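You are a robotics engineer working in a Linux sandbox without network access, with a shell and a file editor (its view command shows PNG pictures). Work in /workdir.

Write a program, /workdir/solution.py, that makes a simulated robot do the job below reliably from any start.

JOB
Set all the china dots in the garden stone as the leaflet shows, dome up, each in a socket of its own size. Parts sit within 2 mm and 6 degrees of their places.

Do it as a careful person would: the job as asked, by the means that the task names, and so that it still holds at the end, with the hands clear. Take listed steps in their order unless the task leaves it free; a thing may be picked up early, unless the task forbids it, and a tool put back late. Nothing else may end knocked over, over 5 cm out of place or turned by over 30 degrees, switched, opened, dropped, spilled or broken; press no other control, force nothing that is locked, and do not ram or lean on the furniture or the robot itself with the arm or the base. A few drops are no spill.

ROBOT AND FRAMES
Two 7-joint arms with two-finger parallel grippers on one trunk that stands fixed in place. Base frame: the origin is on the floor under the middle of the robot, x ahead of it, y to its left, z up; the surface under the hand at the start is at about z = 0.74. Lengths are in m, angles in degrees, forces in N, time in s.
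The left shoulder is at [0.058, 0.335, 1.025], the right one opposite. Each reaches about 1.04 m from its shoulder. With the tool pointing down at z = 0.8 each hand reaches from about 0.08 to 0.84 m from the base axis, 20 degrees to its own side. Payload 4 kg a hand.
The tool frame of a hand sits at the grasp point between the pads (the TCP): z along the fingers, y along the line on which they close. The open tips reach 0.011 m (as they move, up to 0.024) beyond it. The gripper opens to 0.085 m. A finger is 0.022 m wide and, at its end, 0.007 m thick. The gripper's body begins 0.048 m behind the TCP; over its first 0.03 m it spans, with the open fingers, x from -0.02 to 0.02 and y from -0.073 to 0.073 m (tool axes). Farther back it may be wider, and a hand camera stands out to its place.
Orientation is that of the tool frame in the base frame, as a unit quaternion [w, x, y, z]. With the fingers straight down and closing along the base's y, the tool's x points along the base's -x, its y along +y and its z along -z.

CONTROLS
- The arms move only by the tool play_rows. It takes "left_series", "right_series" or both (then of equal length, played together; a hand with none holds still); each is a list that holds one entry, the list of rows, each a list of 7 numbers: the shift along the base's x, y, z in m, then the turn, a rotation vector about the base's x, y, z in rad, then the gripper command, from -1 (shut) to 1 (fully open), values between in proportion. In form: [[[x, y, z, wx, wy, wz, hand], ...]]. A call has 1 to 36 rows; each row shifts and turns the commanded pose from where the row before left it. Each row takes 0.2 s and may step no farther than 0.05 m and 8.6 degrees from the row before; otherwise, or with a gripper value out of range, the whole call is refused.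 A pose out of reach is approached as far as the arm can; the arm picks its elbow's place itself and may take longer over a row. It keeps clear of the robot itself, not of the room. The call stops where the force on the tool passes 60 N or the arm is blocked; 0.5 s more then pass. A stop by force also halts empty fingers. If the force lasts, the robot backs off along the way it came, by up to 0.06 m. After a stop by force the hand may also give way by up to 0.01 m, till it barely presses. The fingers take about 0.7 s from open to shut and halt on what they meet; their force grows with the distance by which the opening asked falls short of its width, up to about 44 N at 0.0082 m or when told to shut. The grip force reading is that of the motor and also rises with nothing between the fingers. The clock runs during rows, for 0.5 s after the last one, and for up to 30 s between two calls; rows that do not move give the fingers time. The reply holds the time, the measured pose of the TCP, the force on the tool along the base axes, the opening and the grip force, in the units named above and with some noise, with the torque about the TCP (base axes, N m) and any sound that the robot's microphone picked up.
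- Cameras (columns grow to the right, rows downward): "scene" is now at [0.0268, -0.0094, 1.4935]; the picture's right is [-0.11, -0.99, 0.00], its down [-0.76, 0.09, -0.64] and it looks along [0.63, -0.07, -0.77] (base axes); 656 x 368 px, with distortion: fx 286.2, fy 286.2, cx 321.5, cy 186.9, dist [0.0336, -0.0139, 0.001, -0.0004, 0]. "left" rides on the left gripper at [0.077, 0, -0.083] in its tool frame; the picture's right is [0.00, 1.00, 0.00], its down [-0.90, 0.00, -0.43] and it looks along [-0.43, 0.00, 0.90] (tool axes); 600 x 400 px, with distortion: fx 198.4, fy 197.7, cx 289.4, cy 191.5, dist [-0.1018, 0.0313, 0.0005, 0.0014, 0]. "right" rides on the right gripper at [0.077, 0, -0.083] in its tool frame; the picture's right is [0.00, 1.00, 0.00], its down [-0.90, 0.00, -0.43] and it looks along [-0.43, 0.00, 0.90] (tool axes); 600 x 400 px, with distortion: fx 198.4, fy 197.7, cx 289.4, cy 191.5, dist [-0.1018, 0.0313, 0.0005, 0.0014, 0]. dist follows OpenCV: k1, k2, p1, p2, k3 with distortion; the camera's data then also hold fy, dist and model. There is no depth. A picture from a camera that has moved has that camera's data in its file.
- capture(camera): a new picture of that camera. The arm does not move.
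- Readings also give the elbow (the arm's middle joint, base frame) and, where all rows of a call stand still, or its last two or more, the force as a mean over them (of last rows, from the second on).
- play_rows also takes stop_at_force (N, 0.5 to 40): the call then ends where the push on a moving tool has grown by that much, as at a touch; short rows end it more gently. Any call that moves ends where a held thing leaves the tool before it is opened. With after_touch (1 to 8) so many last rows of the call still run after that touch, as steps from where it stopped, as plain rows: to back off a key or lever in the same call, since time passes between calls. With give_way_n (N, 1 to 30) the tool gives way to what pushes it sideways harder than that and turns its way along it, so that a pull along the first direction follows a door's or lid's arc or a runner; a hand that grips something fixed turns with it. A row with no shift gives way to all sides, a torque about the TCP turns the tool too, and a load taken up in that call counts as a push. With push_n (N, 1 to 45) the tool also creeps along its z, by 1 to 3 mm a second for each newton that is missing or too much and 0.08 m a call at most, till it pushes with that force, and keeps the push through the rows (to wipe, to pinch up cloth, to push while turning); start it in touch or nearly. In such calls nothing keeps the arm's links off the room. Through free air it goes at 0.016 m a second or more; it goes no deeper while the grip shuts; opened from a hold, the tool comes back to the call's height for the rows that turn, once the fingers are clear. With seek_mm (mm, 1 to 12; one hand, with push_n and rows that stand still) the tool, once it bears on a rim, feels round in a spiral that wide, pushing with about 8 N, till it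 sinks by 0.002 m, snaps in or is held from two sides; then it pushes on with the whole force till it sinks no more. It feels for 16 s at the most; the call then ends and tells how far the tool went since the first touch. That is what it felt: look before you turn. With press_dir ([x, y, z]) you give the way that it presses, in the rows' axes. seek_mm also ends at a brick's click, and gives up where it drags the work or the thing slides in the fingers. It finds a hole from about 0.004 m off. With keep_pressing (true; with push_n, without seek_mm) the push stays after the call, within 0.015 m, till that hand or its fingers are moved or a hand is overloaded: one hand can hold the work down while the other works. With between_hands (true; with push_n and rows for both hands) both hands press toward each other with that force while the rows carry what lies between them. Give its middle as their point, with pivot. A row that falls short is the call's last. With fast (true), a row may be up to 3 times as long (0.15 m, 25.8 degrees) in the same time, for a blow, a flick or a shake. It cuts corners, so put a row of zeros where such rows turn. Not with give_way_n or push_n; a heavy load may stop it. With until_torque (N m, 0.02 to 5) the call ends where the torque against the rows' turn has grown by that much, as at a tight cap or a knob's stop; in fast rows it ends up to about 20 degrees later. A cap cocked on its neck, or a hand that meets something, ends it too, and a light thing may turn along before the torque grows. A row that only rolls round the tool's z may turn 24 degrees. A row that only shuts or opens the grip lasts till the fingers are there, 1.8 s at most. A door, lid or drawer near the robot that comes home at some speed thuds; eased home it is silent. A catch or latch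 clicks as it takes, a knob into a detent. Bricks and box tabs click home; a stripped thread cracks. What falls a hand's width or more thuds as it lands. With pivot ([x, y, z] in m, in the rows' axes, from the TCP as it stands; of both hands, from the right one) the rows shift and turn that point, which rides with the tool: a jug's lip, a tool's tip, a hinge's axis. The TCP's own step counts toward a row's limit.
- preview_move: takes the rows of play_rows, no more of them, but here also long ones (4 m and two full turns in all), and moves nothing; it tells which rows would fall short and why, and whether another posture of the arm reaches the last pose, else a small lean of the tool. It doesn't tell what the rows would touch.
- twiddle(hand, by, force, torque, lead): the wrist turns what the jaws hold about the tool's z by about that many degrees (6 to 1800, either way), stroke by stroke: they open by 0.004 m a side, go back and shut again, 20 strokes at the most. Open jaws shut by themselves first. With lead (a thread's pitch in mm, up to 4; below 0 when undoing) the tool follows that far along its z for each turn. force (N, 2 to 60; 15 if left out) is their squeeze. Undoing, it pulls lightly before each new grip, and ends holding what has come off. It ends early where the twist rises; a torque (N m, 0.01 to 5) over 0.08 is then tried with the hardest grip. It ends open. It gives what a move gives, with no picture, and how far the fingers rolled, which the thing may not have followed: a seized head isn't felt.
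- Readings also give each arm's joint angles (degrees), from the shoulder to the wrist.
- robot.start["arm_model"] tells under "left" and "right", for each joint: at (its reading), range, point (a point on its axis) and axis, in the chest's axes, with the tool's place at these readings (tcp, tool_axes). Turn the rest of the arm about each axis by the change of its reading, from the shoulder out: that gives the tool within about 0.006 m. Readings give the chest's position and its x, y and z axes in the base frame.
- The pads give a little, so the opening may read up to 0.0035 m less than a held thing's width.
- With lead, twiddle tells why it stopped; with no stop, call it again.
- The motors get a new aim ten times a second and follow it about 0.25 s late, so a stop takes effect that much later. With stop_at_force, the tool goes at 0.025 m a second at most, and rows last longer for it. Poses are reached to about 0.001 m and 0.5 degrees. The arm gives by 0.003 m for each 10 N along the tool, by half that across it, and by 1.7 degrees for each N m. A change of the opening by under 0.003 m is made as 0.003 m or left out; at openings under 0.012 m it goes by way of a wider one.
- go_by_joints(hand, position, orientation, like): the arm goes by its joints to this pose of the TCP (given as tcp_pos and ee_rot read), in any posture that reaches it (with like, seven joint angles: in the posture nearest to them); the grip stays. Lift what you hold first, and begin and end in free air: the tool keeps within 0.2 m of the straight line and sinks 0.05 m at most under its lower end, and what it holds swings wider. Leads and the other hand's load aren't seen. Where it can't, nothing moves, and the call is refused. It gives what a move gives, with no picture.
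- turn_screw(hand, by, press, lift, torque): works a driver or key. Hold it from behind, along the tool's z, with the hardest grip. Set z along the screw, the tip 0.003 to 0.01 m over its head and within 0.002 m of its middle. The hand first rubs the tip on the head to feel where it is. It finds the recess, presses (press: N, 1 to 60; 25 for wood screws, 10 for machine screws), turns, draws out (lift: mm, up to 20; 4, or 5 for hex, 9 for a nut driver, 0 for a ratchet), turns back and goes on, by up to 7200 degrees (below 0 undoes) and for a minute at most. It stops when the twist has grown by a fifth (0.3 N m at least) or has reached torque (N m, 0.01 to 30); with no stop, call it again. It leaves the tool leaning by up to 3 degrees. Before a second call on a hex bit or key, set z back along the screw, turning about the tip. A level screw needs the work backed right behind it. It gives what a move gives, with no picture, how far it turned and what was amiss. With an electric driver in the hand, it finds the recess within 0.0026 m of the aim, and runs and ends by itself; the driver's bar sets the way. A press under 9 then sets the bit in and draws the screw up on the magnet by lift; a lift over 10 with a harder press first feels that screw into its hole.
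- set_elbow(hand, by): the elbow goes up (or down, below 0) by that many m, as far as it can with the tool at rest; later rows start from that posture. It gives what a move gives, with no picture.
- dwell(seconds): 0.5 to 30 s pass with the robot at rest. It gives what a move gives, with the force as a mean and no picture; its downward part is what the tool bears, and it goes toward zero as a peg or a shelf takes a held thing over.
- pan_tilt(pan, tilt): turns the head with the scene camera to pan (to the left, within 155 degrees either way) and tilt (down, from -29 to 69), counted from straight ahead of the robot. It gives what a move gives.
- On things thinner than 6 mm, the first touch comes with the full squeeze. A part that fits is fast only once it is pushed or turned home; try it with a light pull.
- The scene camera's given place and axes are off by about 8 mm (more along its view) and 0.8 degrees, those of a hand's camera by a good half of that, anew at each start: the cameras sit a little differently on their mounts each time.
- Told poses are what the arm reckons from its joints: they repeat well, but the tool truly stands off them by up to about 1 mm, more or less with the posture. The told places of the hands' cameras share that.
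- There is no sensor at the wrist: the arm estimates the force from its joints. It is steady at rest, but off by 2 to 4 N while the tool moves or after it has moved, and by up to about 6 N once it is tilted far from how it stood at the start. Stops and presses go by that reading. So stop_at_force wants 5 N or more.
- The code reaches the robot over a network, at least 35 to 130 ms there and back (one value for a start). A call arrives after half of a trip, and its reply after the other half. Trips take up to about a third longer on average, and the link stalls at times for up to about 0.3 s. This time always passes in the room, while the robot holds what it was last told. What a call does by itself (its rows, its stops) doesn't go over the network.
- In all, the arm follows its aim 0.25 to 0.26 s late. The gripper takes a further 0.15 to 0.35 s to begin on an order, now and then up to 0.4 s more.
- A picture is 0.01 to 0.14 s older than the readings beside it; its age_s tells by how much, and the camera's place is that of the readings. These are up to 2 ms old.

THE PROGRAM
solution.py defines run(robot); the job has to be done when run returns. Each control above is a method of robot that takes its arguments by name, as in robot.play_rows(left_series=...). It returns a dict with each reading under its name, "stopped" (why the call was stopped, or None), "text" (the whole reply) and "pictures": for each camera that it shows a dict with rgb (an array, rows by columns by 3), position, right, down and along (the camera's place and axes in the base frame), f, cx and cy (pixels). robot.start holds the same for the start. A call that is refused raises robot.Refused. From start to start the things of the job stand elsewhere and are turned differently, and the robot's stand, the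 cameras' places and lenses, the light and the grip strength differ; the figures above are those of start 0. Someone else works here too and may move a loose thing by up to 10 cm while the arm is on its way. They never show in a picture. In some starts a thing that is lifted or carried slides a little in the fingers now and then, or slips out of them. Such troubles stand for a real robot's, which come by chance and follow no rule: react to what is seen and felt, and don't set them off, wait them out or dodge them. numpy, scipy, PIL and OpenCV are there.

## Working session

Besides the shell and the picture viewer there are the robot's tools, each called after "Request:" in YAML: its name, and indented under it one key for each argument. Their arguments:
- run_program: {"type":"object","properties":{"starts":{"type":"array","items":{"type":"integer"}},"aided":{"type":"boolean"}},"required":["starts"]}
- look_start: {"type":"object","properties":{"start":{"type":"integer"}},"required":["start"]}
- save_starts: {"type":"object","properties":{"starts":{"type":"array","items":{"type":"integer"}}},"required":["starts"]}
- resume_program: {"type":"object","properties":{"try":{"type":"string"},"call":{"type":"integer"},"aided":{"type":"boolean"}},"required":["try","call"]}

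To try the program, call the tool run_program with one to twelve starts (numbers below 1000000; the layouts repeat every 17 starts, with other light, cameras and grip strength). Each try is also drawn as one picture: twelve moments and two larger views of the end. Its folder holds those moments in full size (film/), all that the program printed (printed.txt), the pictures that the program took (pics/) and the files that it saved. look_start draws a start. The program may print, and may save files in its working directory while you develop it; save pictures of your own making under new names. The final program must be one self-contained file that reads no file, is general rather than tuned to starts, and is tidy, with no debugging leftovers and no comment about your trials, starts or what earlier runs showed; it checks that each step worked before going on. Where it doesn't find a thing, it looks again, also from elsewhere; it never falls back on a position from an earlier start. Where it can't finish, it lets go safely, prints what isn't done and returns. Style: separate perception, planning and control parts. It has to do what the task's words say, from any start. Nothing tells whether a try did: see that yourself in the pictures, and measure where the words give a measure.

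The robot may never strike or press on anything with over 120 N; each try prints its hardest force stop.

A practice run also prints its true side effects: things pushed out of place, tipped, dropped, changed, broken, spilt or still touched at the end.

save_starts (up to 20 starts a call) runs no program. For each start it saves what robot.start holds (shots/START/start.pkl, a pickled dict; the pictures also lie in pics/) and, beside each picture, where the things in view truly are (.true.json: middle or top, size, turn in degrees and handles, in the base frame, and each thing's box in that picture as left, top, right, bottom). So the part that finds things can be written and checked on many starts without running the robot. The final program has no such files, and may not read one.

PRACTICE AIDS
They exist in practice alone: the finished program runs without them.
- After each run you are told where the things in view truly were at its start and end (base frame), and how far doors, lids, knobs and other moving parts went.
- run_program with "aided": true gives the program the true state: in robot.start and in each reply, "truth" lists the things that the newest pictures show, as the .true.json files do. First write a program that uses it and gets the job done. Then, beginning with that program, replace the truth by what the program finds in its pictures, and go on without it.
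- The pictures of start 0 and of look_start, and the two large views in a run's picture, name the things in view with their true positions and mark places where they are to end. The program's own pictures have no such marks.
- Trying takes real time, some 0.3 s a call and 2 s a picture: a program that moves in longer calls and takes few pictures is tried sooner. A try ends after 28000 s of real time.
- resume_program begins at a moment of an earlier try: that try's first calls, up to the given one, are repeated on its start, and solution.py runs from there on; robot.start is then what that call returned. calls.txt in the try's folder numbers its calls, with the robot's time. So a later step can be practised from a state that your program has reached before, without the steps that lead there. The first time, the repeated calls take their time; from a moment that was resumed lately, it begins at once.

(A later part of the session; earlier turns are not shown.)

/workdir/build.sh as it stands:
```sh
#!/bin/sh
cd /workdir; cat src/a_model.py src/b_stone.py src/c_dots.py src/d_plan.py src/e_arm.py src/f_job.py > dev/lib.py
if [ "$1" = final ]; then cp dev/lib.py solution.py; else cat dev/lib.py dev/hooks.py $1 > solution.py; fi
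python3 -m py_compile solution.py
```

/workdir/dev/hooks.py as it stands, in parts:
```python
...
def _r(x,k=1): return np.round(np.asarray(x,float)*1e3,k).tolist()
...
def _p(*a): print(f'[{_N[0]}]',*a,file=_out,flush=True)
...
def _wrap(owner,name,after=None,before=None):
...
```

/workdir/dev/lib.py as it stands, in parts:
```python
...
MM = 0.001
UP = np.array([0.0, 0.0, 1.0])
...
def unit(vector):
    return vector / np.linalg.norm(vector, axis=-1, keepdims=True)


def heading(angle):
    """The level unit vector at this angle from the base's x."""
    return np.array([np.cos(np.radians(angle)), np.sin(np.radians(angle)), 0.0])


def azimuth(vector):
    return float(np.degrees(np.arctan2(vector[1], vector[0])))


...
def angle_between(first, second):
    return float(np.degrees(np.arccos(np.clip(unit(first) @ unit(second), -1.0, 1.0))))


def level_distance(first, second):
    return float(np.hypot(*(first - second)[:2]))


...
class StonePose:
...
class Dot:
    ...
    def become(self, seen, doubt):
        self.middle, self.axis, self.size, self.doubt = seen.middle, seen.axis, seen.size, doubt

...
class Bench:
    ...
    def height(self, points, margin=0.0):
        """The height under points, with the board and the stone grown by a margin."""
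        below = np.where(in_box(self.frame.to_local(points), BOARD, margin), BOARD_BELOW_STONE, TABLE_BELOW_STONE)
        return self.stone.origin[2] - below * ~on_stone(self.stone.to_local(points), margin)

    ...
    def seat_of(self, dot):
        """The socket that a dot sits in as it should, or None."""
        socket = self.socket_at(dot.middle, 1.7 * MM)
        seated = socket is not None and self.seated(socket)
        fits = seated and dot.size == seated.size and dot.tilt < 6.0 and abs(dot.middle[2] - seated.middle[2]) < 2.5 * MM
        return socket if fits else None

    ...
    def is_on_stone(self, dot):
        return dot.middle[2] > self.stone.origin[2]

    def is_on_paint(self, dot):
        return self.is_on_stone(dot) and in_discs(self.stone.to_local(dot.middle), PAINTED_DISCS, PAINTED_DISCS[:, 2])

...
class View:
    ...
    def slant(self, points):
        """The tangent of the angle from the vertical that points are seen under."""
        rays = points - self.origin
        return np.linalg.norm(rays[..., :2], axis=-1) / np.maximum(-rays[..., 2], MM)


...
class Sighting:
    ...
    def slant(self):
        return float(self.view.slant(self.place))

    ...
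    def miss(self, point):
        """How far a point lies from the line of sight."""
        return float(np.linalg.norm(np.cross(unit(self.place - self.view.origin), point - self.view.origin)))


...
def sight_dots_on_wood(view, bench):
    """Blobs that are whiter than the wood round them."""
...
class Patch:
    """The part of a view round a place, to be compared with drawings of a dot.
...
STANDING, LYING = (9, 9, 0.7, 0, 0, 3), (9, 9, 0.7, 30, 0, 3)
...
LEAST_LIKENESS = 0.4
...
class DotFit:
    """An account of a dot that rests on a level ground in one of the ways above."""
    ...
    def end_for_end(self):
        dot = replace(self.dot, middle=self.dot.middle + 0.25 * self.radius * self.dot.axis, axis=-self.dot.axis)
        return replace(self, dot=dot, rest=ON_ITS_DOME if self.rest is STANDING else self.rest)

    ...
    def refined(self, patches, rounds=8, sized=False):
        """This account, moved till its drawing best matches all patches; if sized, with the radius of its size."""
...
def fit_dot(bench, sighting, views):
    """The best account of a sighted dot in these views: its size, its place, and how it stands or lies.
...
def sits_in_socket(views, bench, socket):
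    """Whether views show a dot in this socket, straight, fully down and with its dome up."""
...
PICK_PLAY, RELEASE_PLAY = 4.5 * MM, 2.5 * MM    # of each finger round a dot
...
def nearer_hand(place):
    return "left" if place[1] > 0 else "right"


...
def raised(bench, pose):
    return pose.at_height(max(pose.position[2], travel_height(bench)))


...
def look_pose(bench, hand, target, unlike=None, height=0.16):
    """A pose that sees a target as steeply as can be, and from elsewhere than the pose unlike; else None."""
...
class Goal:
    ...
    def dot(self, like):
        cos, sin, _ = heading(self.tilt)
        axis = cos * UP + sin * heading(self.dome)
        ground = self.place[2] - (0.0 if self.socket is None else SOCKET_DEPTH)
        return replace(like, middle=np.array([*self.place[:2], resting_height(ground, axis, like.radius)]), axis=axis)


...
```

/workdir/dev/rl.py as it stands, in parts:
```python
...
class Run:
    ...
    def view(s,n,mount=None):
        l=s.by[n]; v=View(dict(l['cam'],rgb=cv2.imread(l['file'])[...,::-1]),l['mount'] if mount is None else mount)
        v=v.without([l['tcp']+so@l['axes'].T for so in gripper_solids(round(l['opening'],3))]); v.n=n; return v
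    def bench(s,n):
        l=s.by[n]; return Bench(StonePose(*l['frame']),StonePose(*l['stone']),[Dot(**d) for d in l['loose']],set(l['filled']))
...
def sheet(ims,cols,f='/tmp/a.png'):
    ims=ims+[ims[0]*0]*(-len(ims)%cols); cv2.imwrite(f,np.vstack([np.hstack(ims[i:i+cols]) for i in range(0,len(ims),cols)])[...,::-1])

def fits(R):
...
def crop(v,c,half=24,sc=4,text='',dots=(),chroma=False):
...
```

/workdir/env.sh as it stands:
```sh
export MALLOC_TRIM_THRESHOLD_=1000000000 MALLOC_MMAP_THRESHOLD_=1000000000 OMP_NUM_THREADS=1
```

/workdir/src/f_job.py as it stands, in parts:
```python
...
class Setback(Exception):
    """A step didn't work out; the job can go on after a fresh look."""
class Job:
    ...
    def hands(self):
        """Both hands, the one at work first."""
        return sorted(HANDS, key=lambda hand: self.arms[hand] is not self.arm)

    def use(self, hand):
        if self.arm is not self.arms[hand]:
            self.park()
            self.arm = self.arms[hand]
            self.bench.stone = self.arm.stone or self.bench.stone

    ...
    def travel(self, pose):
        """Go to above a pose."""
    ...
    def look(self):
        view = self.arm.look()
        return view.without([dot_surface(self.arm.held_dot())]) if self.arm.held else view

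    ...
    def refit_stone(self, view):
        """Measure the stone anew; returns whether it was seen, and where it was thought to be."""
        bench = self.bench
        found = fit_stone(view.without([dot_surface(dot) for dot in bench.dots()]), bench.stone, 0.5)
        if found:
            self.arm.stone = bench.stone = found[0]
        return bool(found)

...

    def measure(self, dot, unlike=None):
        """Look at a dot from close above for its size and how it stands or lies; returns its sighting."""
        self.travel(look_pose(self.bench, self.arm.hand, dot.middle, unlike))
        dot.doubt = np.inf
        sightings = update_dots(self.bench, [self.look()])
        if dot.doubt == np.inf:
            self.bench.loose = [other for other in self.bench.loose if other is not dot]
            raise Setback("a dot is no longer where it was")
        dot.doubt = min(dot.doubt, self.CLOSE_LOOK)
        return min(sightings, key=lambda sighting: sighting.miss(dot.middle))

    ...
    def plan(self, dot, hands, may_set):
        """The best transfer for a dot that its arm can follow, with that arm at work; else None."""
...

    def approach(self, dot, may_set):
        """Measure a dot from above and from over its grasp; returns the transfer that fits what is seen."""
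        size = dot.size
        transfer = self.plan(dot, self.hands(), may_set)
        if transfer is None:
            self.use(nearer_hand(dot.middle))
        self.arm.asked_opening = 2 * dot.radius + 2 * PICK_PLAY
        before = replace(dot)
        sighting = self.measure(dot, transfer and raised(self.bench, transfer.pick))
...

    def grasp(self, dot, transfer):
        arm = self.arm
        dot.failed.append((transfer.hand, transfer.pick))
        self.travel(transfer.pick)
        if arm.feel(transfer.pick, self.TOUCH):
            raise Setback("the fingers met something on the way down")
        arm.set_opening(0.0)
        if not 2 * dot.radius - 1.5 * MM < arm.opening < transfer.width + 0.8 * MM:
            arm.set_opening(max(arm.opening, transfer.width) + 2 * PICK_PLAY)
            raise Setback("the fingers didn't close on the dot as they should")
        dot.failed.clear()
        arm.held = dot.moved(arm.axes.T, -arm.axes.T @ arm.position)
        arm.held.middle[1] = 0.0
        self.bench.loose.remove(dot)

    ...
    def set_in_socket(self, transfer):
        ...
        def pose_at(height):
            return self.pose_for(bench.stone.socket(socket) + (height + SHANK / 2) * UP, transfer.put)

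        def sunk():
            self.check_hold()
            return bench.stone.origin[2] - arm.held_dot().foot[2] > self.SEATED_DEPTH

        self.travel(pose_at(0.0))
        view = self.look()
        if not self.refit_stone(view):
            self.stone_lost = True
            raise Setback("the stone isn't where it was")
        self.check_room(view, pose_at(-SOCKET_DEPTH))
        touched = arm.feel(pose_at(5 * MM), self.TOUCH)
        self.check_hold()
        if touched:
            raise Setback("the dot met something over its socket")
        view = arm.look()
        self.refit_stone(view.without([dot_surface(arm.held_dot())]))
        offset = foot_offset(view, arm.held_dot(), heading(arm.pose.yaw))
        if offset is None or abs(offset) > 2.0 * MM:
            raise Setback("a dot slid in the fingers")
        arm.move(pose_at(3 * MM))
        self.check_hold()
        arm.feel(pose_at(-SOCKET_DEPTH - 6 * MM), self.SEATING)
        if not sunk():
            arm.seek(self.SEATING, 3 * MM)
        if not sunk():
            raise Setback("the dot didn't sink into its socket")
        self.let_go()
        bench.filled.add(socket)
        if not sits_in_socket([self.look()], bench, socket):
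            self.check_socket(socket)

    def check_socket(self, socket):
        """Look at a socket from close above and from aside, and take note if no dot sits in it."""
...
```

```bash
cd /workdir && for f in $(grep -l "don't agree" runs/01[2-4]*/trace.txt); do echo "#### $f"; grep -B14 "don't agree" $f | cut -c1-170; done | head -150
```

```text
#### runs/014_start68/trace.txt
[52]   felt False  F [1.9, 0.7, 0.1] open 32.8
[53]   grip 23.5 41.3 J [-24.2, 57.7, -14.1, 68.4, 14.8, 55.4, 96.4] elbow [382.0, -480.0, 1251.0]
[57]   felt True foot [444.9, -224.8, 751.3] F [1.6, -0.9, 2.0] open 23.5
[59] == advance s0 [452.4, -230.6, 751.1] tilt 90 az -40 clock 129.9
[60]   plan right pick [464.0, -240.0, 767.0] yaw -220 lean 35 put [440.0, -184.0, 764.0] yaw -61 lean -55 socket None cost 5.2
[62]   measured s0 [453.2, -231.0, 751.1] tilt 90 az -40 0.16 surplus [-1, 0, 0, 0, 0]
[64]   fit s0 [453.1, -231.1, 751.6] tilt 90 az -40 0.84 12.0 LYING
[65]   plan right pick [467.0, -243.0, 764.0] yaw -40 lean -55 put [510.0, -159.0, 767.0] yaw -80 lean 35 socket None cost 5.1
[67]   fit s0 [453.1, -230.9, 751.4] tilt 90 az -40 0.89 12.0 LYING
[68]   plan right pick [465.0, -241.0, 767.0] yaw -220 lean 35 put [440.0, -184.0, 764.0] yaw -61 lean -55 socket None cost 5.2
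[70]   fit s0 [453.1, -231.0, 751.8] tilt 90 az -41 0.87 12.0 LYING
[71]   plan right pick [467.0, -243.0, 764.0] yaw -41 lean -55 put [510.0, -159.0, 767.0] yaw -80 lean 35 socket None cost 5.1
[73]   fit s0 [453.1, -230.9, 751.4] tilt 90 az -40 0.89 12.0 LYING
[74]   plan right pick [465.0, -241.0, 767.0] yaw -220 lean 35 put [440.0, -184.0, 764.0] yaw -61 lean -55 socket None cost 5.2
[74]   SETBACK the looks at a dot don't agree
#### runs/014_start78/trace.txt
[516] == advance s4 [463.0, -240.4, 745.8] tilt 90 az -42 clock 921.7
[517]   plan right pick [477.0, -253.0, 764.0] yaw -42 lean -55 put [458.0, -123.0, 767.0] yaw -74 lean 35 socket None cost 7.3
[519]   measured s4 [462.9, -240.4, 745.6] tilt 90 az -43 0.17 surplus [0, 0, 0, 0, 0]
[521]   fit s4 [463.5, -241.0, 745.8] tilt 90 az 137 0.82 6.5 LYING
[522]   plan right pick [463.0, -241.0, 765.0] yaw -43 lean 0 put [463.0, -240.0, 765.0] yaw -87 lean 0 socket None cost 1.7
[523]   plan right pick [463.0, -241.0, 765.0] yaw -43 lean 0 put [463.0, -240.0, 765.0] yaw -87 lean 0 socket None cost 1.7
[525]   fit s4 [462.9, -240.4, 745.6] tilt 90 az -42 0.85 6.5 LYING
[526]   plan right pick [477.0, -253.0, 764.0] yaw -42 lean -55 put [458.0, -123.0, 767.0] yaw -74 lean 35 socket None cost 7.4
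[527]   plan right pick [477.0, -253.0, 764.0] yaw -42 lean -55 put [458.0, -123.0, 767.0] yaw -74 lean 35 socket None cost 7.4
[529]   fit s4 [463.7, -241.1, 745.7] tilt 90 az 138 0.83 6.5 LYING
[530]   plan right pick [463.0, -241.0, 765.0] yaw -42 lean 0 put [463.0, -240.0, 765.0] yaw -87 lean 0 socket None cost 1.7
[531]   plan right pick [463.0, -241.0, 765.0] yaw -42 lean 0 put [463.0, -240.0, 765.0] yaw -87 lean 0 socket None cost 1.7
[533]   fit s4 [462.8, -240.6, 745.7] tilt 90 az -42 0.83 6.5 LYING
[534]   plan right pick [477.0, -253.0, 764.0] yaw -42 lean -55 put [458.0, -123.0, 767.0] yaw -74 lean 35 socket None cost 7.4
[534]   SETBACK the looks at a dot don't agree
[534] == advance s4 [462.8, -240.6, 745.7] tilt 90 az -42 clock 943.0
[535]   plan right pick [477.0, -253.0, 764.0] yaw -42 lean -55 put [458.0, -123.0, 767.0] yaw -74 lean 35 socket None cost 7.4
[537]   measured s4 [463.3, -240.5, 745.5] tilt 90 az -43 0.17 surplus [0, 0, 0, 0, 0]
[539]   fit s4 [464.0, -241.1, 745.8] tilt 90 az 137 0.82 6.5 LYING
[540]   plan right pick [464.0, -241.0, 765.0] yaw -43 lean 0 put [463.0, -240.0, 765.0] yaw -87 lean 0 socket None cost 1.7
[541]   plan right pick [464.0, -241.0, 765.0] yaw -43 lean 0 put [463.0, -240.0, 765.0] yaw -87 lean 0 socket None cost 1.7
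[543]   fit s4 [463.1, -240.5, 745.5] tilt 90 az -43 0.83 6.5 LYING
[544]   plan right pick [477.0, -254.0, 764.0] yaw -43 lean -55 put [458.0, -123.0, 767.0] yaw -74 lean 35 socket None cost 7.4
[545]   plan right pick [477.0, -254.0, 764.0] yaw -43 lean -55 put [458.0, -123.0, 767.0] yaw -74 lean 35 socket None cost 7.4
[547]   fit s4 [464.0, -241.2, 745.8] tilt 90 az 137 0.82 6.5 LYING
[548]   plan right pick [464.0, -241.0, 765.0] yaw -43 lean 0 put [463.0, -240.0, 765.0] yaw -87 lean 0 socket None cost 1.7
[549]   plan right pick [464.0, -241.0, 765.0] yaw -43 lean 0 put [463.0, -240.0, 765.0] yaw -87 lean 0 socket None cost 1.7
[551]   fit s4 [463.0, -240.6, 745.5] tilt 90 az -43 0.83 6.5 LYING
[552]   plan right pick [477.0, -254.0, 764.0] yaw -43 lean -55 put [458.0, -123.0, 767.0] yaw -74 lean 35 socket None cost 7.4
[552]   SETBACK the looks at a dot don't agree
```

```bash
cd /workdir && . ./env.sh && sed -n '/^\[552\]/,/^\[600\]/p' runs/014_start78/trace.txt | cut -c1-170; cat > /tmp/v.py <<'E'
import sys; sys.path.insert(0,'/workdir/dev')
from rl import *
R=Run('014_start78')
ns=[n for n in R.by if 516<n<534]
print(ns)
d=Dot(np.array([462.9,-240.4,745.6])*MM,heading(-42),4); e=Dot(np.array([463.5,-241.0,745.8])*MM,heading(137),4)
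ims=[]
for n in ns[:3]:
    v=R.view(n); print(n,v.slant(d.middle),np.linalg.norm(v.origin-d.middle),azimuth(v.origin-d.middle))
    ims+= [crop(v,d.middle,20,8,str(n)),crop(v,d.middle,20,8,str(n),chroma=True),crop(v,d.middle,20,8,str(n),[d,e])]
sheet(ims,3)
E
python3 /tmp/v.py
```

```text
[552]   plan right pick [477.0, -254.0, 764.0] yaw -43 lean -55 put [458.0, -123.0, 767.0] yaw -74 lean 35 socket None cost 7.4
[552]   SETBACK the looks at a dot don't agree
[552] == advance s4 [463.0, -240.6, 745.5] tilt 90 az -43 clock 964.9
[553]   plan right pick [477.0, -254.0, 764.0] yaw -43 lean -55 put [458.0, -123.0, 767.0] yaw -74 lean 35 socket None cost 7.4
[555]   measured s4 [463.1, -240.6, 745.6] tilt 90 az -42 0.17 surplus [0, 0, 0, 0, 0]
[557]   fit s4 [462.7, -240.3, 745.8] tilt 90 az -42 0.82 6.5 LYING
[558]   plan right pick [477.0, -253.0, 764.0] yaw -42 lean -55 put [458.0, -123.0, 767.0] yaw -74 lean 35 socket None cost 7.3
[560]   felt False  F [-1.6, 0.9, 2.8] open 22.3
[561]   grip 12.9 43.8 J [-19.5, 72.8, -23.9, 65.7, -8.6, 89.1, 144.1] elbow [436.0, -470.0, 1151.0]
[565]   felt True foot [462.8, -141.1, 739.4] F [-0.1, -0.4, -0.1] open 12.9
[569] == advance s4 [463.0, -140.4, 748.2] tilt 0 az 0 clock 861.2
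[570]   plan right pick [460.0, -141.0, 773.0] yaw 6 lean 0 put [597.0, -94.0, 802.0] yaw -116 lean 0 socket 4 cost 3.3
[572]   measured s4 [462.7, -139.6, 748.2] tilt 0 az 0 0.16 surplus [0, 0, 0, 0, 0]
[574]   fit s4 [462.7, -139.7, 748.1] tilt 0 az 0 0.76 6.5 STANDING
[575]   plan right pick [460.0, -140.0, 773.0] yaw 6 lean 0 put [597.0, -94.0, 802.0] yaw -116 lean 0 socket 4 cost 3.3
[577]   felt False  F [0.6, -1.0, 0.2] open 22.3
[578]   grip 12.9 43.9 J [9.5, 43.1, -23.9, 106.1, 27.9, 36.6, 135.4] elbow [343.0, -289.0, 1334.0]
[581]   stone ([-0.1, -0.1, 0.0], np.float64(-0.02), 414)
[582]   felt False foot-socket (ahead,side,up) [-0.6, 0.3, 5.4] F [0.5, 0.7, -0.1] open 12.9
[583]   stone ([0.1, -0.1, 0.1], np.float64(-0.01), 393)
[583]   foot 0.1
[585]   felt False foot-socket (ahead,side,up) [-0.5, 0.3, -8.5] F [-2.2, -0.3, 9.2] open 12.9
[590]   stone ([0.7, 0.4, 0.1], np.float64(0.01), 413)
[594]   stone ([0.1, 0.6, -0.2], np.float64(0.0), 420)
[596] cpu 276 {'go_by_joints': 15, 'play_rows': 692, 'capture': 90, 'preview_move': 108}
[596] least wall gap (np.float64(0.21), 528) clock 1046.1
[519, 521, 525, 529, 533]
519 0.2465680072673054 0.17999283732124008 167.3001414321553
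521 0.21822998722599665 0.20819063249760808 -44.491117415690006
525 0.4535423877359126 0.19225963381888833 139.01012222203207
```

View /tmp/a.png

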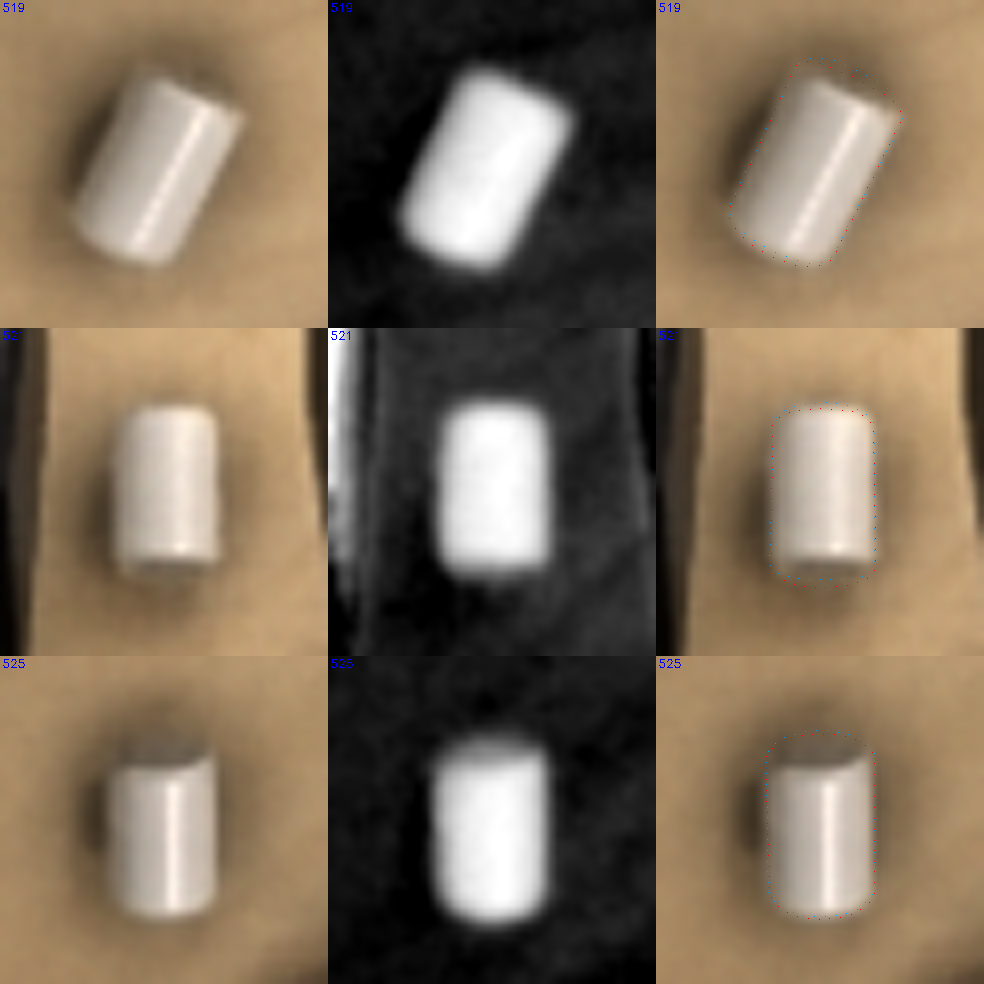

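```bash
cd /workdir && . ./env.sh && cat > /tmp/v.py <<'E'
import sys; sys.path.insert(0,'/workdir/dev')
from rl import *
import lib, time
R=Run('014_start78')
d=Dot(np.array([462.9,-240.4,745.6])*MM,heading(-42),4)
lk=lib.likeliest
def l2(fits,views):
    print('    ',[(round(f.cost),round(azimuth(f.dot.axis)),round(f.dot.tilt)) for f in fits]); return lk(fits,views)
lib.likeliest=l2
for ns in ([519],[521],[525],[519,521],[519,525],[519,521,525],[519,521,525,529]):
    b=R.bench(ns[0]); vs=[R.view(n) for n in ns]
    s=min(sight_dots_on_wood(vs[0],b),key=lambda s:s.miss(d.middle))
    t=time.time(); f=lib.fit_dot(b,s,vs); print(ns,round(azimuth(f.dot.axis)),round(f.likeness,2),round(time.time()-t,1))
E
python3 /tmp/v.py; for f in $(grep -l "slid in" runs/01[1-4]*/trace.txt); do echo "#### $f"; grep -B5 "slid in" $f | cut -c1-170; done; grep -h " foot " runs/01[1-4]*/trace.txt | grep -v felt | awk '{print $3}' | sort -n | awk '{a[NR]=$1} END{print NR, a[1],a[2],a[3],a[4],a[5],a[6],a[7],a[8],a[int(NR*.02)],a[int(NR*.1)],a[int(NR/2)],a[int(NR*.9)],a[int(NR*.98)],a[NR-2],a[NR-1],a[NR]}'
```

```text
     [(498, -42, 90), (515, 137, 90), (514, 137, 90), (498, -43, 90)]
[519] -43 0.85 0.8
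     [(242, 137, 90), (261, -43, 90), (552, 0, 0), (847, 50, 90)]
[521] 137 0.92 0.6
     [(433, -42, 90), (440, 138, 90), (439, 138, 90), (626, 0, 0)]
[525] -42 0.84 0.6
     [(798, 137, 90), (799, 137, 90), (802, -43, 90), (802, -43, 90)]
     [(798, 137, 90), (760, 137, 94)]
[519, 521] 137 0.82 1.9
     [(976, -42, 90), (1000, 138, 90), (1165, 136, 107), (1621, 0, 0)]
     [(976, -42, 90), (965, -43, 87)]
[519, 525] -42 0.85 1.3
     [(1289, 138, 90), (1294, -42, 90), (1509, 136, 106), (2202, 0, 0)]
     [(1289, 138, 90), (1260, 137, 93)]
[519, 521, 525] 138 0.82 2.4
     [(1563, 138, 90), (1596, -43, 90), (2780, 0, 0), (2750, -44, 166)]
     [(1563, 138, 90), (1523, 137, 93)]
[519, 521, 525, 529] 138 0.82 2.6
#### runs/011_start20/trace.txt
[109]   grip 14.8 44.4 J [-10.7, 41.3, -20.7, 106.0, 22.8, 36.9, 140.4] elbow [330.0, 387.0, 1342.0]
[112]   stone ([0.0, 0.2, 0.1], np.float64(-0.03), 247)
[113]   felt False foot-socket (ahead,side,up) [0.4, -0.3, 4.6] F [-0.7, 1.2, -0.7] open 14.8
[114]   stone ([-0.2, -0.2, 0.2], np.float64(0.01), 222)
[114]   foot -2.1
[114]   SETBACK a dot slid in the fingers
#### runs/012_start37/trace.txt
[207]   grip 17.2 25.1 J [38.5, 37.0, 28.0, 121.7, 145.1, -29.4, 25.0] elbow [264.0, 176.0, 1359.0]
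[210]   stone ([0.5, -0.1, 0.2], np.float64(-0.02), 443)
[211]   felt False foot-socket (ahead,side,up) [-0.5, 0.0, 5.1] F [0.9, -2.2, -0.2] open 17.2
[212]   stone ([-0.1, 0.0, -0.1], np.float64(0.05), 408)
[212]   foot 3.3
[212]   SETBACK a dot slid in the fingers
#### runs/012_start41/trace.txt
[102]   grip 23.5 42.9 J [9.8, 42.4, -21.4, 106.7, 24.9, 35.5, 138.1] elbow [339.0, 288.0, 1337.0]
[105]   stone ([-0.1, 0.1, 0.0], np.float64(-0.02), 434)
[106]   felt False foot-socket (ahead,side,up) [0.4, -0.3, 4.4] F [1.4, -0.3, 1.2] open 23.5
[107]   stone ([0.2, 0.1, -0.3], np.float64(-0.0), 380)
[107]   foot 2.4
[107]   SETBACK a dot slid in the fingers
--
[169]   grip 20.4 42.5 J [-8.3, 54.5, -54.0, 105.9, 57.1, 51.6, 111.3] elbow [395.0, 387.0, 1274.0]
[172]   stone ([-0.2, -0.4, 0.1], np.float64(-0.03), 395)
[173]   felt False foot-socket (ahead,side,up) [0.4, -0.4, 4.8] F [2.5, 0.0, 0.6] open 20.4
[174]   stone ([-0.1, 0.3, -0.2], np.float64(0.03), 354)
[174]   foot 2.8
[174]   SETBACK a dot slid in the fingers
#### runs/012_start47/trace.txt
[176]   grip 21.1 38.9 J [37.9, 36.6, 26.3, 121.5, 146.8, -29.0, 23.4] elbow [263.0, -179.0, 1361.0]
[179]   stone ([0.1, -0.1, 0.2], np.float64(-0.01), 416)
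[180]   felt False foot-socket (ahead,side,up) [0.1, 0.2, 4.9] F [-0.2, 0.6, 0.3] open 21.1
[181]   stone ([-0.1, 0.1, -0.1], np.float64(0.02), 385)
[181]   foot 3.7
[181]   SETBACK a dot slid in the fingers
#### runs/014_start78/trace.txt
[246]   grip 17.3 43.8 J [14.3, 45.9, -27.9, 101.6, 31.0, 40.4, 134.0] elbow [352.0, -262.0, 1320.0]
[249]   stone ([-0.2, 0.4, -0.1], np.float64(0.03), 406)
[250]   felt False foot-socket (ahead,side,up) [0.3, -0.1, 4.3] F [1.1, -1.2, 1.0] open 17.3
[251]   stone ([0.0, 0.0, -0.1], np.float64(-0.02), 392)
[251]   foot -2.1
[251]   SETBACK a dot slid in the fingers
323 -2.1 -2.1 -1.8 -1.8 -1.8 -1.5 -1.4 -1.4 -1.5 -0.9 -0.3 0.3 0.6 2.8 3.3 3.7
```

```bash
cd /workdir && . ./env.sh && cat > dev/t_dome.py <<'E'
import sys; sys.path.insert(0,'/workdir/dev')
from rl import *
import lib,re
cases=[]
for d in sorted(glob.glob('/workdir/runs/01[0-4]_*')):
    try: R=Run(os.path.basename(d))
    except Exception as e: print(d,'skip'); continue
    lines=open(d+'/trace.txt').read().split('\n')
    F=fits(R)
    # groups of lying fits at one place, followed by a standing dot of the same size
    i=0
    while i<len(F):
        n,k,dot=F[i]
        if 80<dot.tilt<100 and not R.bench(n).is_on_stone(dot) if n in R.by else False:
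            j=i
            while j+1<len(F) and level_distance(F[j+1][2].middle,dot.middle)<.004 and 80<F[j+1][2].tilt<100: j+=1
            nxt=[f for f in F[j+1:j+3] if f[1]=='fit']
            if nxt and nxt[0][2].size==F[j][2].size and nxt[0][2].tilt<8 and F[j][1]=='fit':
                cases.append((os.path.basename(d),[f[0] for f in F[i:j+1]][:5],F[j][2]))
            i=j
        i+=1
print(len(cases))
pickle.dump(cases,open('/workdir/dev/dome_cases.pkl','wb'))
rows=[]
for name,ns,dot in cases:
    R=Run(name)
    for n in ns:
        if n not in R.by: continue
        v=R.view(n); b=R.bench(n); g=float(b.height(dot.middle))
        P=[Patch(v,dot.middle,g,True)]
        f=DotFit(dot,dot.radius,g,LYING)
        a=f.refined(P,sized=True); e=f.end_for_end().refined(P,sized=True)
        ray=unit(v.origin-dot.middle)
        rows.append((dot.size,ray@dot.axis,abs(ray@np.cross(UP,dot.axis)),np.linalg.norm(v.origin-dot.middle),e.cost-a.cost,a.cost,name,n))
for r in sorted(rows): print(r[0],*[f'{x:6.2f}' for x in r[1:4]],*[f'{x:5.0f}' for x in r[4:6]],*r[6:])
E
python3 dev/t_dome.py
```

```text
39
0  -0.75   0.04   0.17  -165   613 010_start28 75
0  -0.21   0.15   0.17   167   410 013_start63 68
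0  -0.01   0.02   0.17  -257   604 010_start17 47
0   0.03   0.02   0.17   198   498 014_start68 62
0   0.03   0.02   0.17   200   541 013_start68 62
0   0.18   0.15   0.18   -78   410 010_start28 68
0   0.20   0.01   0.20    30   797 013_start63 76
0   0.21   0.01   0.20    22   801 013_start63 70
0   0.22   0.02   0.20    48   291 014_start68 67
0   0.23   0.03   0.20    54   286 013_start68 67
0   0.23   0.02   0.20    45   282 014_start68 73
0   0.42   0.02   0.19   -29   392 010_start17 58
0   0.42   0.02   0.19   -32   376 010_start17 50
0   0.75   0.02   0.17   300   335 014_start68 64
0   0.75   0.02   0.17   293   320 014_start68 70
0   0.75   0.03   0.17   287   364 013_start68 64
0   0.76   0.01   0.17  -128   772 010_start28 79
0   0.76   0.01   0.17  -146   796 010_start28 71
0   0.77   0.01   0.17   -25   471 010_start17 62
0   0.77   0.02   0.17   -34   451 010_start17 54
0   0.78   0.02   0.17   152   524 013_start63 73
1  -0.44   0.03   0.17    42   201 014_start81 244
1  -0.42   0.03   0.19    11   255 010_start17 284
1  -0.40   0.01   0.18    33   295 014_start68 181
1  -0.40   0.01   0.18    29   273 013_start68 163
1  -0.21   0.15   0.17    93   386 014_start75 142
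1  -0.19   0.12   0.17    42   378 014_start68 213
1  -0.16   0.12   0.17    58   376 013_start68 195
1  -0.14   0.21   0.17    63   281 014_start81 124
1  -0.03   0.03   0.16   120   255 010_start17 345
1  -0.02   0.01   0.17   156   324 010_start17 282
1  -0.02   0.01   0.15   212   267 014_start81 242
1  -0.00   0.03   0.17   142   496 010_start26 125
1   0.00   0.03   0.17   140   490 013_start68 161
1   0.00   0.03   0.17   129   503 014_start68 179
1   0.02   0.03   0.17    96   357 014_start75 225
1   0.02   0.03   0.16   143   398 014_start70 263
1   0.02   0.02   0.17    52   338 010_start21 129
1   0.20   0.03   0.20    32   301 014_start75 144
1   0.23   0.02   0.20    27   236 014_start68 215
1   0.23   0.00   0.20    16   320 014_start81 126
1   0.24   0.00   0.20     6   259 014_start81 132
1   0.24   0.01   0.20    22   251 013_start68 197
1   0.74   0.04   0.16   156   739 010_start26 127
1   0.75   0.04   0.16   182   531 014_start70 265
1   0.75   0.02   0.16   239   844 010_start17 347
1   0.75   0.02   0.17   171   858 010_start21 131
1   0.77   0.01   0.17   184   308 014_start75 227
1   0.79   0.01   0.16   152   330 014_start81 247
1   0.80   0.00   0.17    79   414 014_start81 129
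2  -0.21   0.10   0.17    66   236 013_start65 180
2  -0.20   0.11   0.17    92   218 010_start17 441
2  -0.20   0.11   0.18    46   257 014_start68 309
2  -0.15   0.17   0.18    95   470 010_start18 286
2  -0.04   0.03   0.16    83   298 010_start28 313
2  -0.02   0.01   0.16   107   372 014_start81 384
2  -0.01   0.03   0.16    95   301 010_start22 345
2  -0.00   0.03   0.16   104   343 010_start26 203
2   0.19   0.02   0.20    19   445 010_start17 443
2   0.22   0.02   0.20     4   625 010_start18 288
2   0.24   0.01   0.19    18   143 013_start65 182
2   0.24   0.01   0.21    21   472 014_start68 311
2   0.75   0.02   0.16   214   436 014_start81 386
2   0.76   0.03   0.16   228   228 010_start28 315
2   0.77   0.01   0.16   171   347 010_start26 205
2   0.77   0.08   0.16   100   395 010_start22 347
3  -0.24   0.10   0.18    24   421 014_start75 474
3  -0.19   0.11   0.18    68   450 013_start66 254
3  -0.16   0.15   0.18    63   512 010_start18 419
3  -0.05   0.00   0.15    86   303 010_start22 459
3  -0.02   0.00   0.17    51   474 014_start68 499
3  -0.01   0.01   0.16    34   168 010_start25 281
3  -0.01   0.01   0.17    53   475 013_start65 320
3   0.02   0.01   0.16    36   247 010_start23 281
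3   0.20   0.00   0.21    -3   225 014_start75 476
3   0.21   0.01   0.20    10   514 010_start18 421
3   0.23   0.02   0.21    13   524 013_start66 256
3   0.23   0.02   0.18    14   710 013_start65 315
3   0.74   0.00   0.17   162   856 013_start65 322
3   0.74   0.02   0.17   186   342 014_start68 501
3   0.74   0.01   0.17   176   306 014_start75 479
3   0.76   0.05   0.15   168   385 010_start22 461
3   0.77   0.00   0.16   197   238 010_start25 283
3   0.79   0.00   0.16   197   302 010_start23 283
4  -0.42   0.02   0.20    14   412 013_start61 367
4  -0.41   0.01   0.19    11   359 014_start78 533
4  -0.41   0.01   0.19     7   335 014_start78 525
4  -0.40   0.00   0.19    19   425 014_start78 487
4  -0.21   0.12   0.18    17   301 014_start78 519
4  -0.19   0.08   0.19    24   385 013_start61 400
4  -0.03   0.02   0.18    64   593 013_start61 365
4  -0.01   0.02   0.18    43   592 014_start78 485
4  -0.00   0.03   0.18    20   656 013_start66 389
4   0.21   0.02   0.21   -23   240 014_start78 529
4   0.21   0.01   0.21   -17   231 014_start78 521
4   0.24   0.00   0.21   -14   187 013_start61 402
4   0.74   0.02   0.17    99   737 013_start66 391
```

```bash
cd /workdir && cp -r src src_v4 && python3 - <<'E'
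p='src/f_job.py'; s=open(p).read()
a=s.index("    def measure(self"); b=s.index("        dot.doubt = np.inf\n        sightings")
s=s[:a]+'''    def measure(self, dot, unlike=None):
        """Look at a dot from close above for its size and how it stands or lies; returns its sighting.

        The look is from elsewhere than the pose unlike, but a lying dot's ends are told apart best from straight above.
        """
        lying = abs(dot.axis[2]) < 0.3
        self.travel(look_pose(self.bench, self.arm.hand, dot.middle, None if lying else unlike))
'''+s[b:]
a=s.index("    def approach(self"); b=s.index("    def grasp(self")
s=s[:a]+'''    def look_from_grasp(self, dot, transfer, sighting, views):
        """Add a look from over the pick to the views of a dot, and fit the dot to them all."""
        self.arm.asked_opening = transfer.width + 2 * PICK_PLAY
        self.travel(transfer.pick)
        views.append(self.look())
        fit = fit_dot(self.bench, sighting, views)
        if fit.likeness < LEAST_LIKENESS and not self.bench.is_on_paint(fit.dot):
            dot.failed.append((transfer.hand, transfer.pick))
            raise Setback("a dot isn't seen well")
        dot.become(fit.dot, dot.doubt)
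        if self.bench.seat_of(dot) is not None:
            self.bench.filled.add(self.bench.seat_of(dot))
            self.bench.loose.remove(dot)
            raise Setback("a dot that was to be taken sits in its socket already")

    def approach(self, dot, may_set):
        """Measure a dot from above and from over its grasp; returns the transfer that fits what is seen, or None."""
        before = replace(dot)

        def check_size():
            if dot.size != before.size:
                raise Setback("a dot is of another size than it seemed")

        transfer = self.plan(dot, self.hands(), may_set)
        if transfer is None:
            self.use(nearer_hand(dot.middle))
        self.arm.asked_opening = 2 * dot.radius + 2 * PICK_PLAY
        arm, sighting = self.arm, self.measure(dot, transfer and raised(self.bench, transfer.pick))
        check_size()
        if transfer is None or angle_between(dot.axis, before.axis) > 10.0:
            transfer = self.plan(dot, self.hands(), may_set)
        if transfer and self.arm is not arm:
            sighting = self.measure(dot, raised(self.bench, transfer.pick))
        views = [sighting.view]
        while transfer and len(views) < 3:
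            looked_from = transfer.pick
            self.look_from_grasp(dot, transfer, sighting, views)
            check_size()
            transfer = self.plan(dot, [self.arm.hand], may_set)
            if transfer and abs(transfer.pick.lean - looked_from.lean) < 12.0 and abs(transfer.pick.yaw - looked_from.yaw) < 25.0:
                break
        return transfer

'''+s[b:]
s=s.replace("if offset is None or abs(offset) > 2.0 * MM:","if offset is None or not -3.0 * MM < offset < 2.0 * MM:")
s=s.replace('''        if not sits_in_socket([self.look()], bench, socket):
            self.check_socket(socket)
''','''        view = self.look()
        self.refit_stone(view)
        if not sits_in_socket([view], bench, socket):
            self.check_socket(socket)
''')
open(p,'w').write(s)
E
sed -n '/def approach/,/def grasp/p' src/f_job.py; sed -n '/def advance/,/setbacks/p' src/f_job.py
```

```text
    def approach(self, dot, may_set):
        """Measure a dot from above and from over its grasp; returns the transfer that fits what is seen, or None."""
        before = replace(dot)

        def check_size():
            if dot.size != before.size:
                raise Setback("a dot is of another size than it seemed")

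        transfer = self.plan(dot, self.hands(), may_set)
        if transfer is None:
            self.use(nearer_hand(dot.middle))
        self.arm.asked_opening = 2 * dot.radius + 2 * PICK_PLAY
        arm, sighting = self.arm, self.measure(dot, transfer and raised(self.bench, transfer.pick))
        check_size()
        if transfer is None or angle_between(dot.axis, before.axis) > 10.0:
            transfer = self.plan(dot, self.hands(), may_set)
        if transfer and self.arm is not arm:
            sighting = self.measure(dot, raised(self.bench, transfer.pick))
        views = [sighting.view]
        while transfer and len(views) < 3:
            looked_from = transfer.pick
            self.look_from_grasp(dot, transfer, sighting, views)
            check_size()
            transfer = self.plan(dot, [self.arm.hand], may_set)
            if transfer and abs(transfer.pick.lean - looked_from.lean) < 12.0 and abs(transfer.pick.yaw - looked_from.yaw) < 25.0:
                break
        return transfer

    def grasp(self, dot, transfer):
    def advance(self, dot, may_set):
        """Take a dot one transfer nearer to its socket, or out of the way."""
        dot.turns += 1
        transfer = self.approach(dot, may_set)
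        if transfer is None:
            neighbour = nearest_neighbour(self.bench, dot)
            dot, transfer = neighbour, neighbour and self.approach(neighbour, False)
        if transfer is None:
            raise Setback("no way to take a dot was found")
        self.grasp(dot, transfer)
        if transfer.socket is None:
            self.put_down(transfer)
        else:
            self.set_in_socket(transfer)
        if max(abs(transfer.pick.lean), abs(transfer.put.lean)) > 25.0:
            self.park()

    # ---- setbacks --------------------------------------------------------------------
```

```bash
cd /workdir && python3 - <<'E'
p='src/f_job.py'; s=open(p).read()
s=s.replace('''    def look_from_grasp(self, dot, transfer, sighting, views):
        """Add a look from over the pick to the views of a dot, and fit the dot to them all."""
        self.arm.asked_opening = transfer.width + 2 * PICK_PLAY
        self.travel(transfer.pick)
        views.append(self.look())
''','''    def go_over_pick(self, transfer):
        self.arm.asked_opening = transfer.width + 2 * PICK_PLAY
        self.travel(transfer.pick)

    def look_from_pick(self, dot, transfer, sighting, views):
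        """Add a look from over the pick to the views of a dot, and fit the dot to them all."""
        self.go_over_pick(transfer)
        views.append(self.look())
''')
s=s.replace("self.look_from_grasp(","self.look_from_pick(")
s=s.replace('''        dot.failed.append((transfer.hand, transfer.pick))
        self.travel(transfer.pick)
        if arm.feel''','''        dot.failed.append((transfer.hand, transfer.pick))
        self.go_over_pick(transfer)
        if arm.feel''')
s=s.replace('''            looked_from = transfer.pick
''','''            last = transfer.pick
''').replace("if transfer and abs(transfer.pick.lean - looked_from.lean) < 12.0 and abs(transfer.pick.yaw - looked_from.yaw) < 25.0:","if transfer and abs(transfer.pick.lean - last.lean) < 12.0 and abs(transfer.pick.yaw - last.yaw) < 25.0:")
open(p,'w').write(s)
E
cat > dev/x_stone.py <<'E'

_CNT=[0]
def _shift(j,*a):
    _CNT[0]+=1
    if _CNT[0] in (3,7,12):
        d={3:([.03,-.04,0],9),7:([-.006,.005,0],-2),12:([-.02,.06,0],-20)}[_CNT[0]]
        for a_ in j.arms.values(): a_.stone=StonePose(a_.stone.origin+d[0],a_.stone.yaw+d[1])
        j.bench.stone=j.arm.stone; _p('STONE SHIFTED',d)
_wrap(Job,'set_in_socket',before=_shift)
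_wrap(Job,'follow_stone',lambda o,j:_p('followed',[(_r(a.stone.origin),round(a.stone.yaw,2)) for a in j.arms.values()]))
E
./build.sh dev/x_stone.py
```

```text
(no output)
```

Request:
run_program:
  starts: [85,95]

```text
start 85: the program ran to its end; ended at 4354 s after 2125 calls; force stops 0; side effects: none; picture: runs/015_start85/film.png
truly, at the start (base frame, m): largest china dot middle [0.825, 0.231, 0.76], turned 19.0 degrees; largest china dot middle [0.64, -0.514, 0.751], turned 5.0 degrees; large china dot middle [0.632, 0.305, 0.76], turned -92.0 degrees; large china dot middle [0.816, -0.097, 0.76], turned 9.0 degrees; large china dot middle [0.724, -0.52, 0.75], turned -7.0 degrees; large china dot middle [0.615, -0.384, 0.76], turned -91.0 degrees; medium china dot middle [0.754, -0.299, 0.76], turned -101.0 degrees; medium china dot middle [0.584, -0.501, 0.751], turned 76.0 degrees; medium china dot middle [0.729, 0.124, 0.76], turned -90.0 degrees; medium china dot middle [0.704, 0.332, 0.749], turned -176.0 degrees; small china dot middle [0.738, -0.461, 0.76], turned -113.0 degrees; small china dot middle [0.671, -0.306, 0.76], turned -90.0 degrees; small china dot middle [0.576, 0.18, 0.76], turned -104.0 degrees; small china dot middle [0.487, -0.023, 0.751], turned 161.0 degrees; smallest china dot middle [0.579, -0.285, 0.759], turned 30.0 degrees; smallest china dot middle [0.769, 0.194, 0.759], turned -136.0 degrees
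truly, at the end (base frame, m): largest china dot middle [0.673, 0.038, 0.78], turned 16.0 degrees; largest china dot middle [0.673, -0.219, 0.78], turned 123.0 degrees; large china dot middle [0.647, 0.027, 0.78], turned -106.0 degrees; large china dot middle [0.699, 0.027, 0.78], turned 6.0 degrees; large china dot middle [0.699, -0.208, 0.78], turned 78.0 degrees; large china dot middle [0.647, -0.209, 0.78], turned -63.0 degrees; medium china dot middle [0.711, -0.187, 0.78], turned -172.0 degrees; medium china dot middle [0.635, -0.186, 0.78], turned 93.0 degrees; medium china dot middle [0.712, 0.005, 0.78], turned -89.0 degrees; medium china dot middle [0.635, 0.005, 0.78], turned -101.0 degrees; small china dot middle [0.738, -0.461, 0.76], turned -113.0 degrees; small china dot middle [0.671, -0.306, 0.76], turned -90.0 degrees; small china dot middle [0.593, 0.169, 0.76], turned -40.0 degrees; small china dot middle [0.487, -0.023, 0.751], turned 161.0 degrees; smallest china dot middle [0.579, -0.285, 0.759], turned 30.0 degrees; smallest china dot middle [0.769, 0.194, 0.759], turned -136.0 degrees
no longer where it was.
Setback: a dot is of another size than it seemed.
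Setback: a dot is no longer where it was.
Setback: a dot is no longer where it was.
Setback: a dot is of another size than it seemed.
Setback: a dot is of another size than it seemed.
Setback: the fingers didn't close on the dot as they should.
Setback: a dot is no longer where it was.
Setback: a dot is no longer where it was.
Setback: a dot is of another size than it seemed.
Setback: a dot is of another size than it seemed.
Setback: a dot isn't seen well.
Setback: the fingers didn't close on the dot as they should.
Setback: a dot is no longer where it was.
Setback: a dot is no longer where it was.
Setback: a dot is of another size than it seemed.
Setback: the fingers didn't close on the dot as they should.
Setback: the fingers didn't close on the dot as they should.
Setback: the fingers didn't close on the dot as they should.
Setback: a dot is no longer where it was.
Setback: a dot is of another size than it seemed.
Setback: a dot is no longer where it was.
Setback: a dot is no longer where it was.
Setback: a dot is of another size than it seemed.
Setback: a dot is no longer where it was.
Setback: a dot is of another size than it seemed.
Setback: a dot is no longer where it was.
Setback: a dot is no longer where it was.
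Setback: a dot is of another size than it seemed.
Setback: a dot is of another size than it seemed.
Setback: the fingers didn't close on the dot as they should.
Setback: a dot is no longer where it was.
Setback: a dot is no longer where it was.
Setback: a dot is no longer where it was.
Setback: a dot isn't seen well.
Setback: a dot is no longer where it was.
Setback: a dot is no longer where it was.
Setback: a dot is no longer where it was.
Setback: a dot isn't seen well.
Setback: a dot is no longer where it was.
Setback: a dot is no longer where it was.
Setback: a dot is no longer where it was.
Setback: the fingers didn't close on the dot as they should.
Setback: a dot is no longer where it was.
Setback: a dot is no longer where it was.
Setback: a dot is no longer where it was.
Setback: a dot is no longer where it was.
Setback: a dot is no longer where it was.
Setback: a dot is no longer where it was.
Setback: a dot is of another size than it seemed.
Setback: a dot is no longer where it was.
Not done: no dot is set in 17 sockets (medium, medium, small, small, smallest, smallest, large, large, largest, large, large, smallest, smallest, small, small, medium, medium).

start 95: the program ran to its end; ended at 3959 s after 1828 calls; force stops 0; side effects: none; picture: runs/015_start95/film.png
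truly, at the start (base frame, m): largest china dot middle [0.715, 0.237, 0.76], turned -37.0 degrees; largest china dot middle [0.749, -0.284, 0.76], turned -8.0 degrees; large china dot middle [0.529, 0.26, 0.76], turned -72.0 degrees; large china dot middle [0.77, 0.165, 0.76], turned 74.0 degrees; large china dot middle [0.635, -0.392, 0.76], turned -85.0 degrees; large china dot middle [0.521, -0.41, 0.76], turned -16.0 degrees; medium china dot middle [0.658, -0.243, 0.76], turned 102.0 degrees; medium china dot middle [0.452, -0.081, 0.751], turned 24.0 degrees; medium china dot middle [0.713, 0.168, 0.76], turned -66.0 degrees; medium china dot middle [0.67, 0.196, 0.76], turned -22.0 degrees; small china dot middle [0.74, -0.334, 0.76], turned 51.0 degrees; small china dot middle [0.769, -0.233, 0.76], turned -73.0 degrees; small china dot middle [0.445, -0.009, 0.751], turned -136.0 degrees; small china dot middle [0.404, 0.08, 0.751], turned 4.0 degrees; smallest china dot middle [0.438, -0.387, 0.75], turned -95.0 degrees; smallest china dot middle [0.734, 0.274, 0.759], turned 168.0 degrees
truly, at the end (base frame, m): largest china dot middle [0.622, 0.089, 0.78], turned -53.0 degrees; largest china dot middle [0.623, -0.17, 0.78], turned 9.0 degrees; large china dot middle [0.648, 0.078, 0.78], turned -72.0 degrees; large china dot middle [0.596, 0.077, 0.78], turned 73.0 degrees; large china dot middle [0.649, -0.158, 0.78], turned -53.0 degrees; large china dot middle [0.597, -0.159, 0.78], turned 1.0 degrees; medium china dot middle [0.584, -0.137, 0.78], turned 64.0 degrees; medium china dot middle [0.661, -0.136, 0.78], turned -105.0 degrees; medium china dot middle [0.66, 0.056, 0.78], turned 28.0 degrees; medium china dot middle [0.583, 0.055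, 0.78], turned 18.0 degrees; small china dot middle [0.74, -0.334, 0.76], turned 51.0 degrees; small china dot middle [0.769, -0.233, 0.76], turned -73.0 degrees; small china dot middle [0.445, -0.009, 0.751], turned -136.0 degrees; small china dot middle [0.543, 0.219, 0.76], turned 102.0 degrees; smallest china dot middle [0.438, -0.387, 0.75], turned -95.0 degrees; smallest china dot middle [0.725, 0.334, 0.759], turned 170.0 degrees
than it seemed.
Setback: a dot is no longer where it was.
Setback: a dot is of another size than it seemed.
Setback: a dot is of another size than it seemed.
Setback: a dot is of another size than it seemed.
Setback: a dot is of another size than it seemed.
Setback: a dot is of another size than it seemed.
Setback: a dot is no longer where it was.
Setback: a dot is of another size than it seemed.
Setback: a dot is of another size than it seemed.
Setback: a dot is of another size than it seemed.
Setback: a dot is of another size than it seemed.
Setback: a dot is of another size than it seemed.
Setback: a dot is of another size than it seemed.
Setback: a dot is of another size than it seemed.
Setback: a dot is no longer where it was.
Setback: a dot is no longer where it was.
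Setback: a dot is no longer where it was.
Setback: a dot is of another size than it seemed.
Setback: a dot is of another size than it seemed.
Setback: a dot is of another size than it seemed.
Setback: a dot is of another size than it seemed.
Setback: a dot is of another size than it seemed.
Setback: a dot is no longer where it was.
Setback: a dot is of another size than it seemed.
Setback: a dot is of another size than it seemed.
Setback: a dot is of another size than it seemed.
Setback: a dot is of another size than it seemed.
Setback: a dot is of another size than it seemed.
Setback: a dot is of another size than it seemed.
Setback: a dot is no longer where it was.
Setback: a dot is of another size than it seemed.
Setback: a dot is no longer where it was.
Setback: the fingers didn't close on the dot as they should.
Setback: a dot is no longer where it was.
Setback: a dot is no longer where it was.
Setback: a dot is of another size than it seemed.
Setback: a dot is of another size than it seemed.
Setback: a dot is of another size than it seemed.
Setback: a dot is of another size than it seemed.
Setback: a dot is of another size than it seemed.
Setback: a dot is no longer where it was.
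Setback: a dot is no longer where it was.
Setback: a dot is of another size than it seemed.
Setback: a dot is of another size than it seemed.
Setback: a dot is of another size than it seemed.
Setback: a dot is of another size than it seemed.
Setback: a dot is of another size than it seemed.
Setback: a dot doesn't sit in its socket.
Not done: no dot is set in 17 sockets (medium, medium, small, small, smallest, smallest, large, large, largest, large, large, smallest, smallest, small, small, medium, medium).
```

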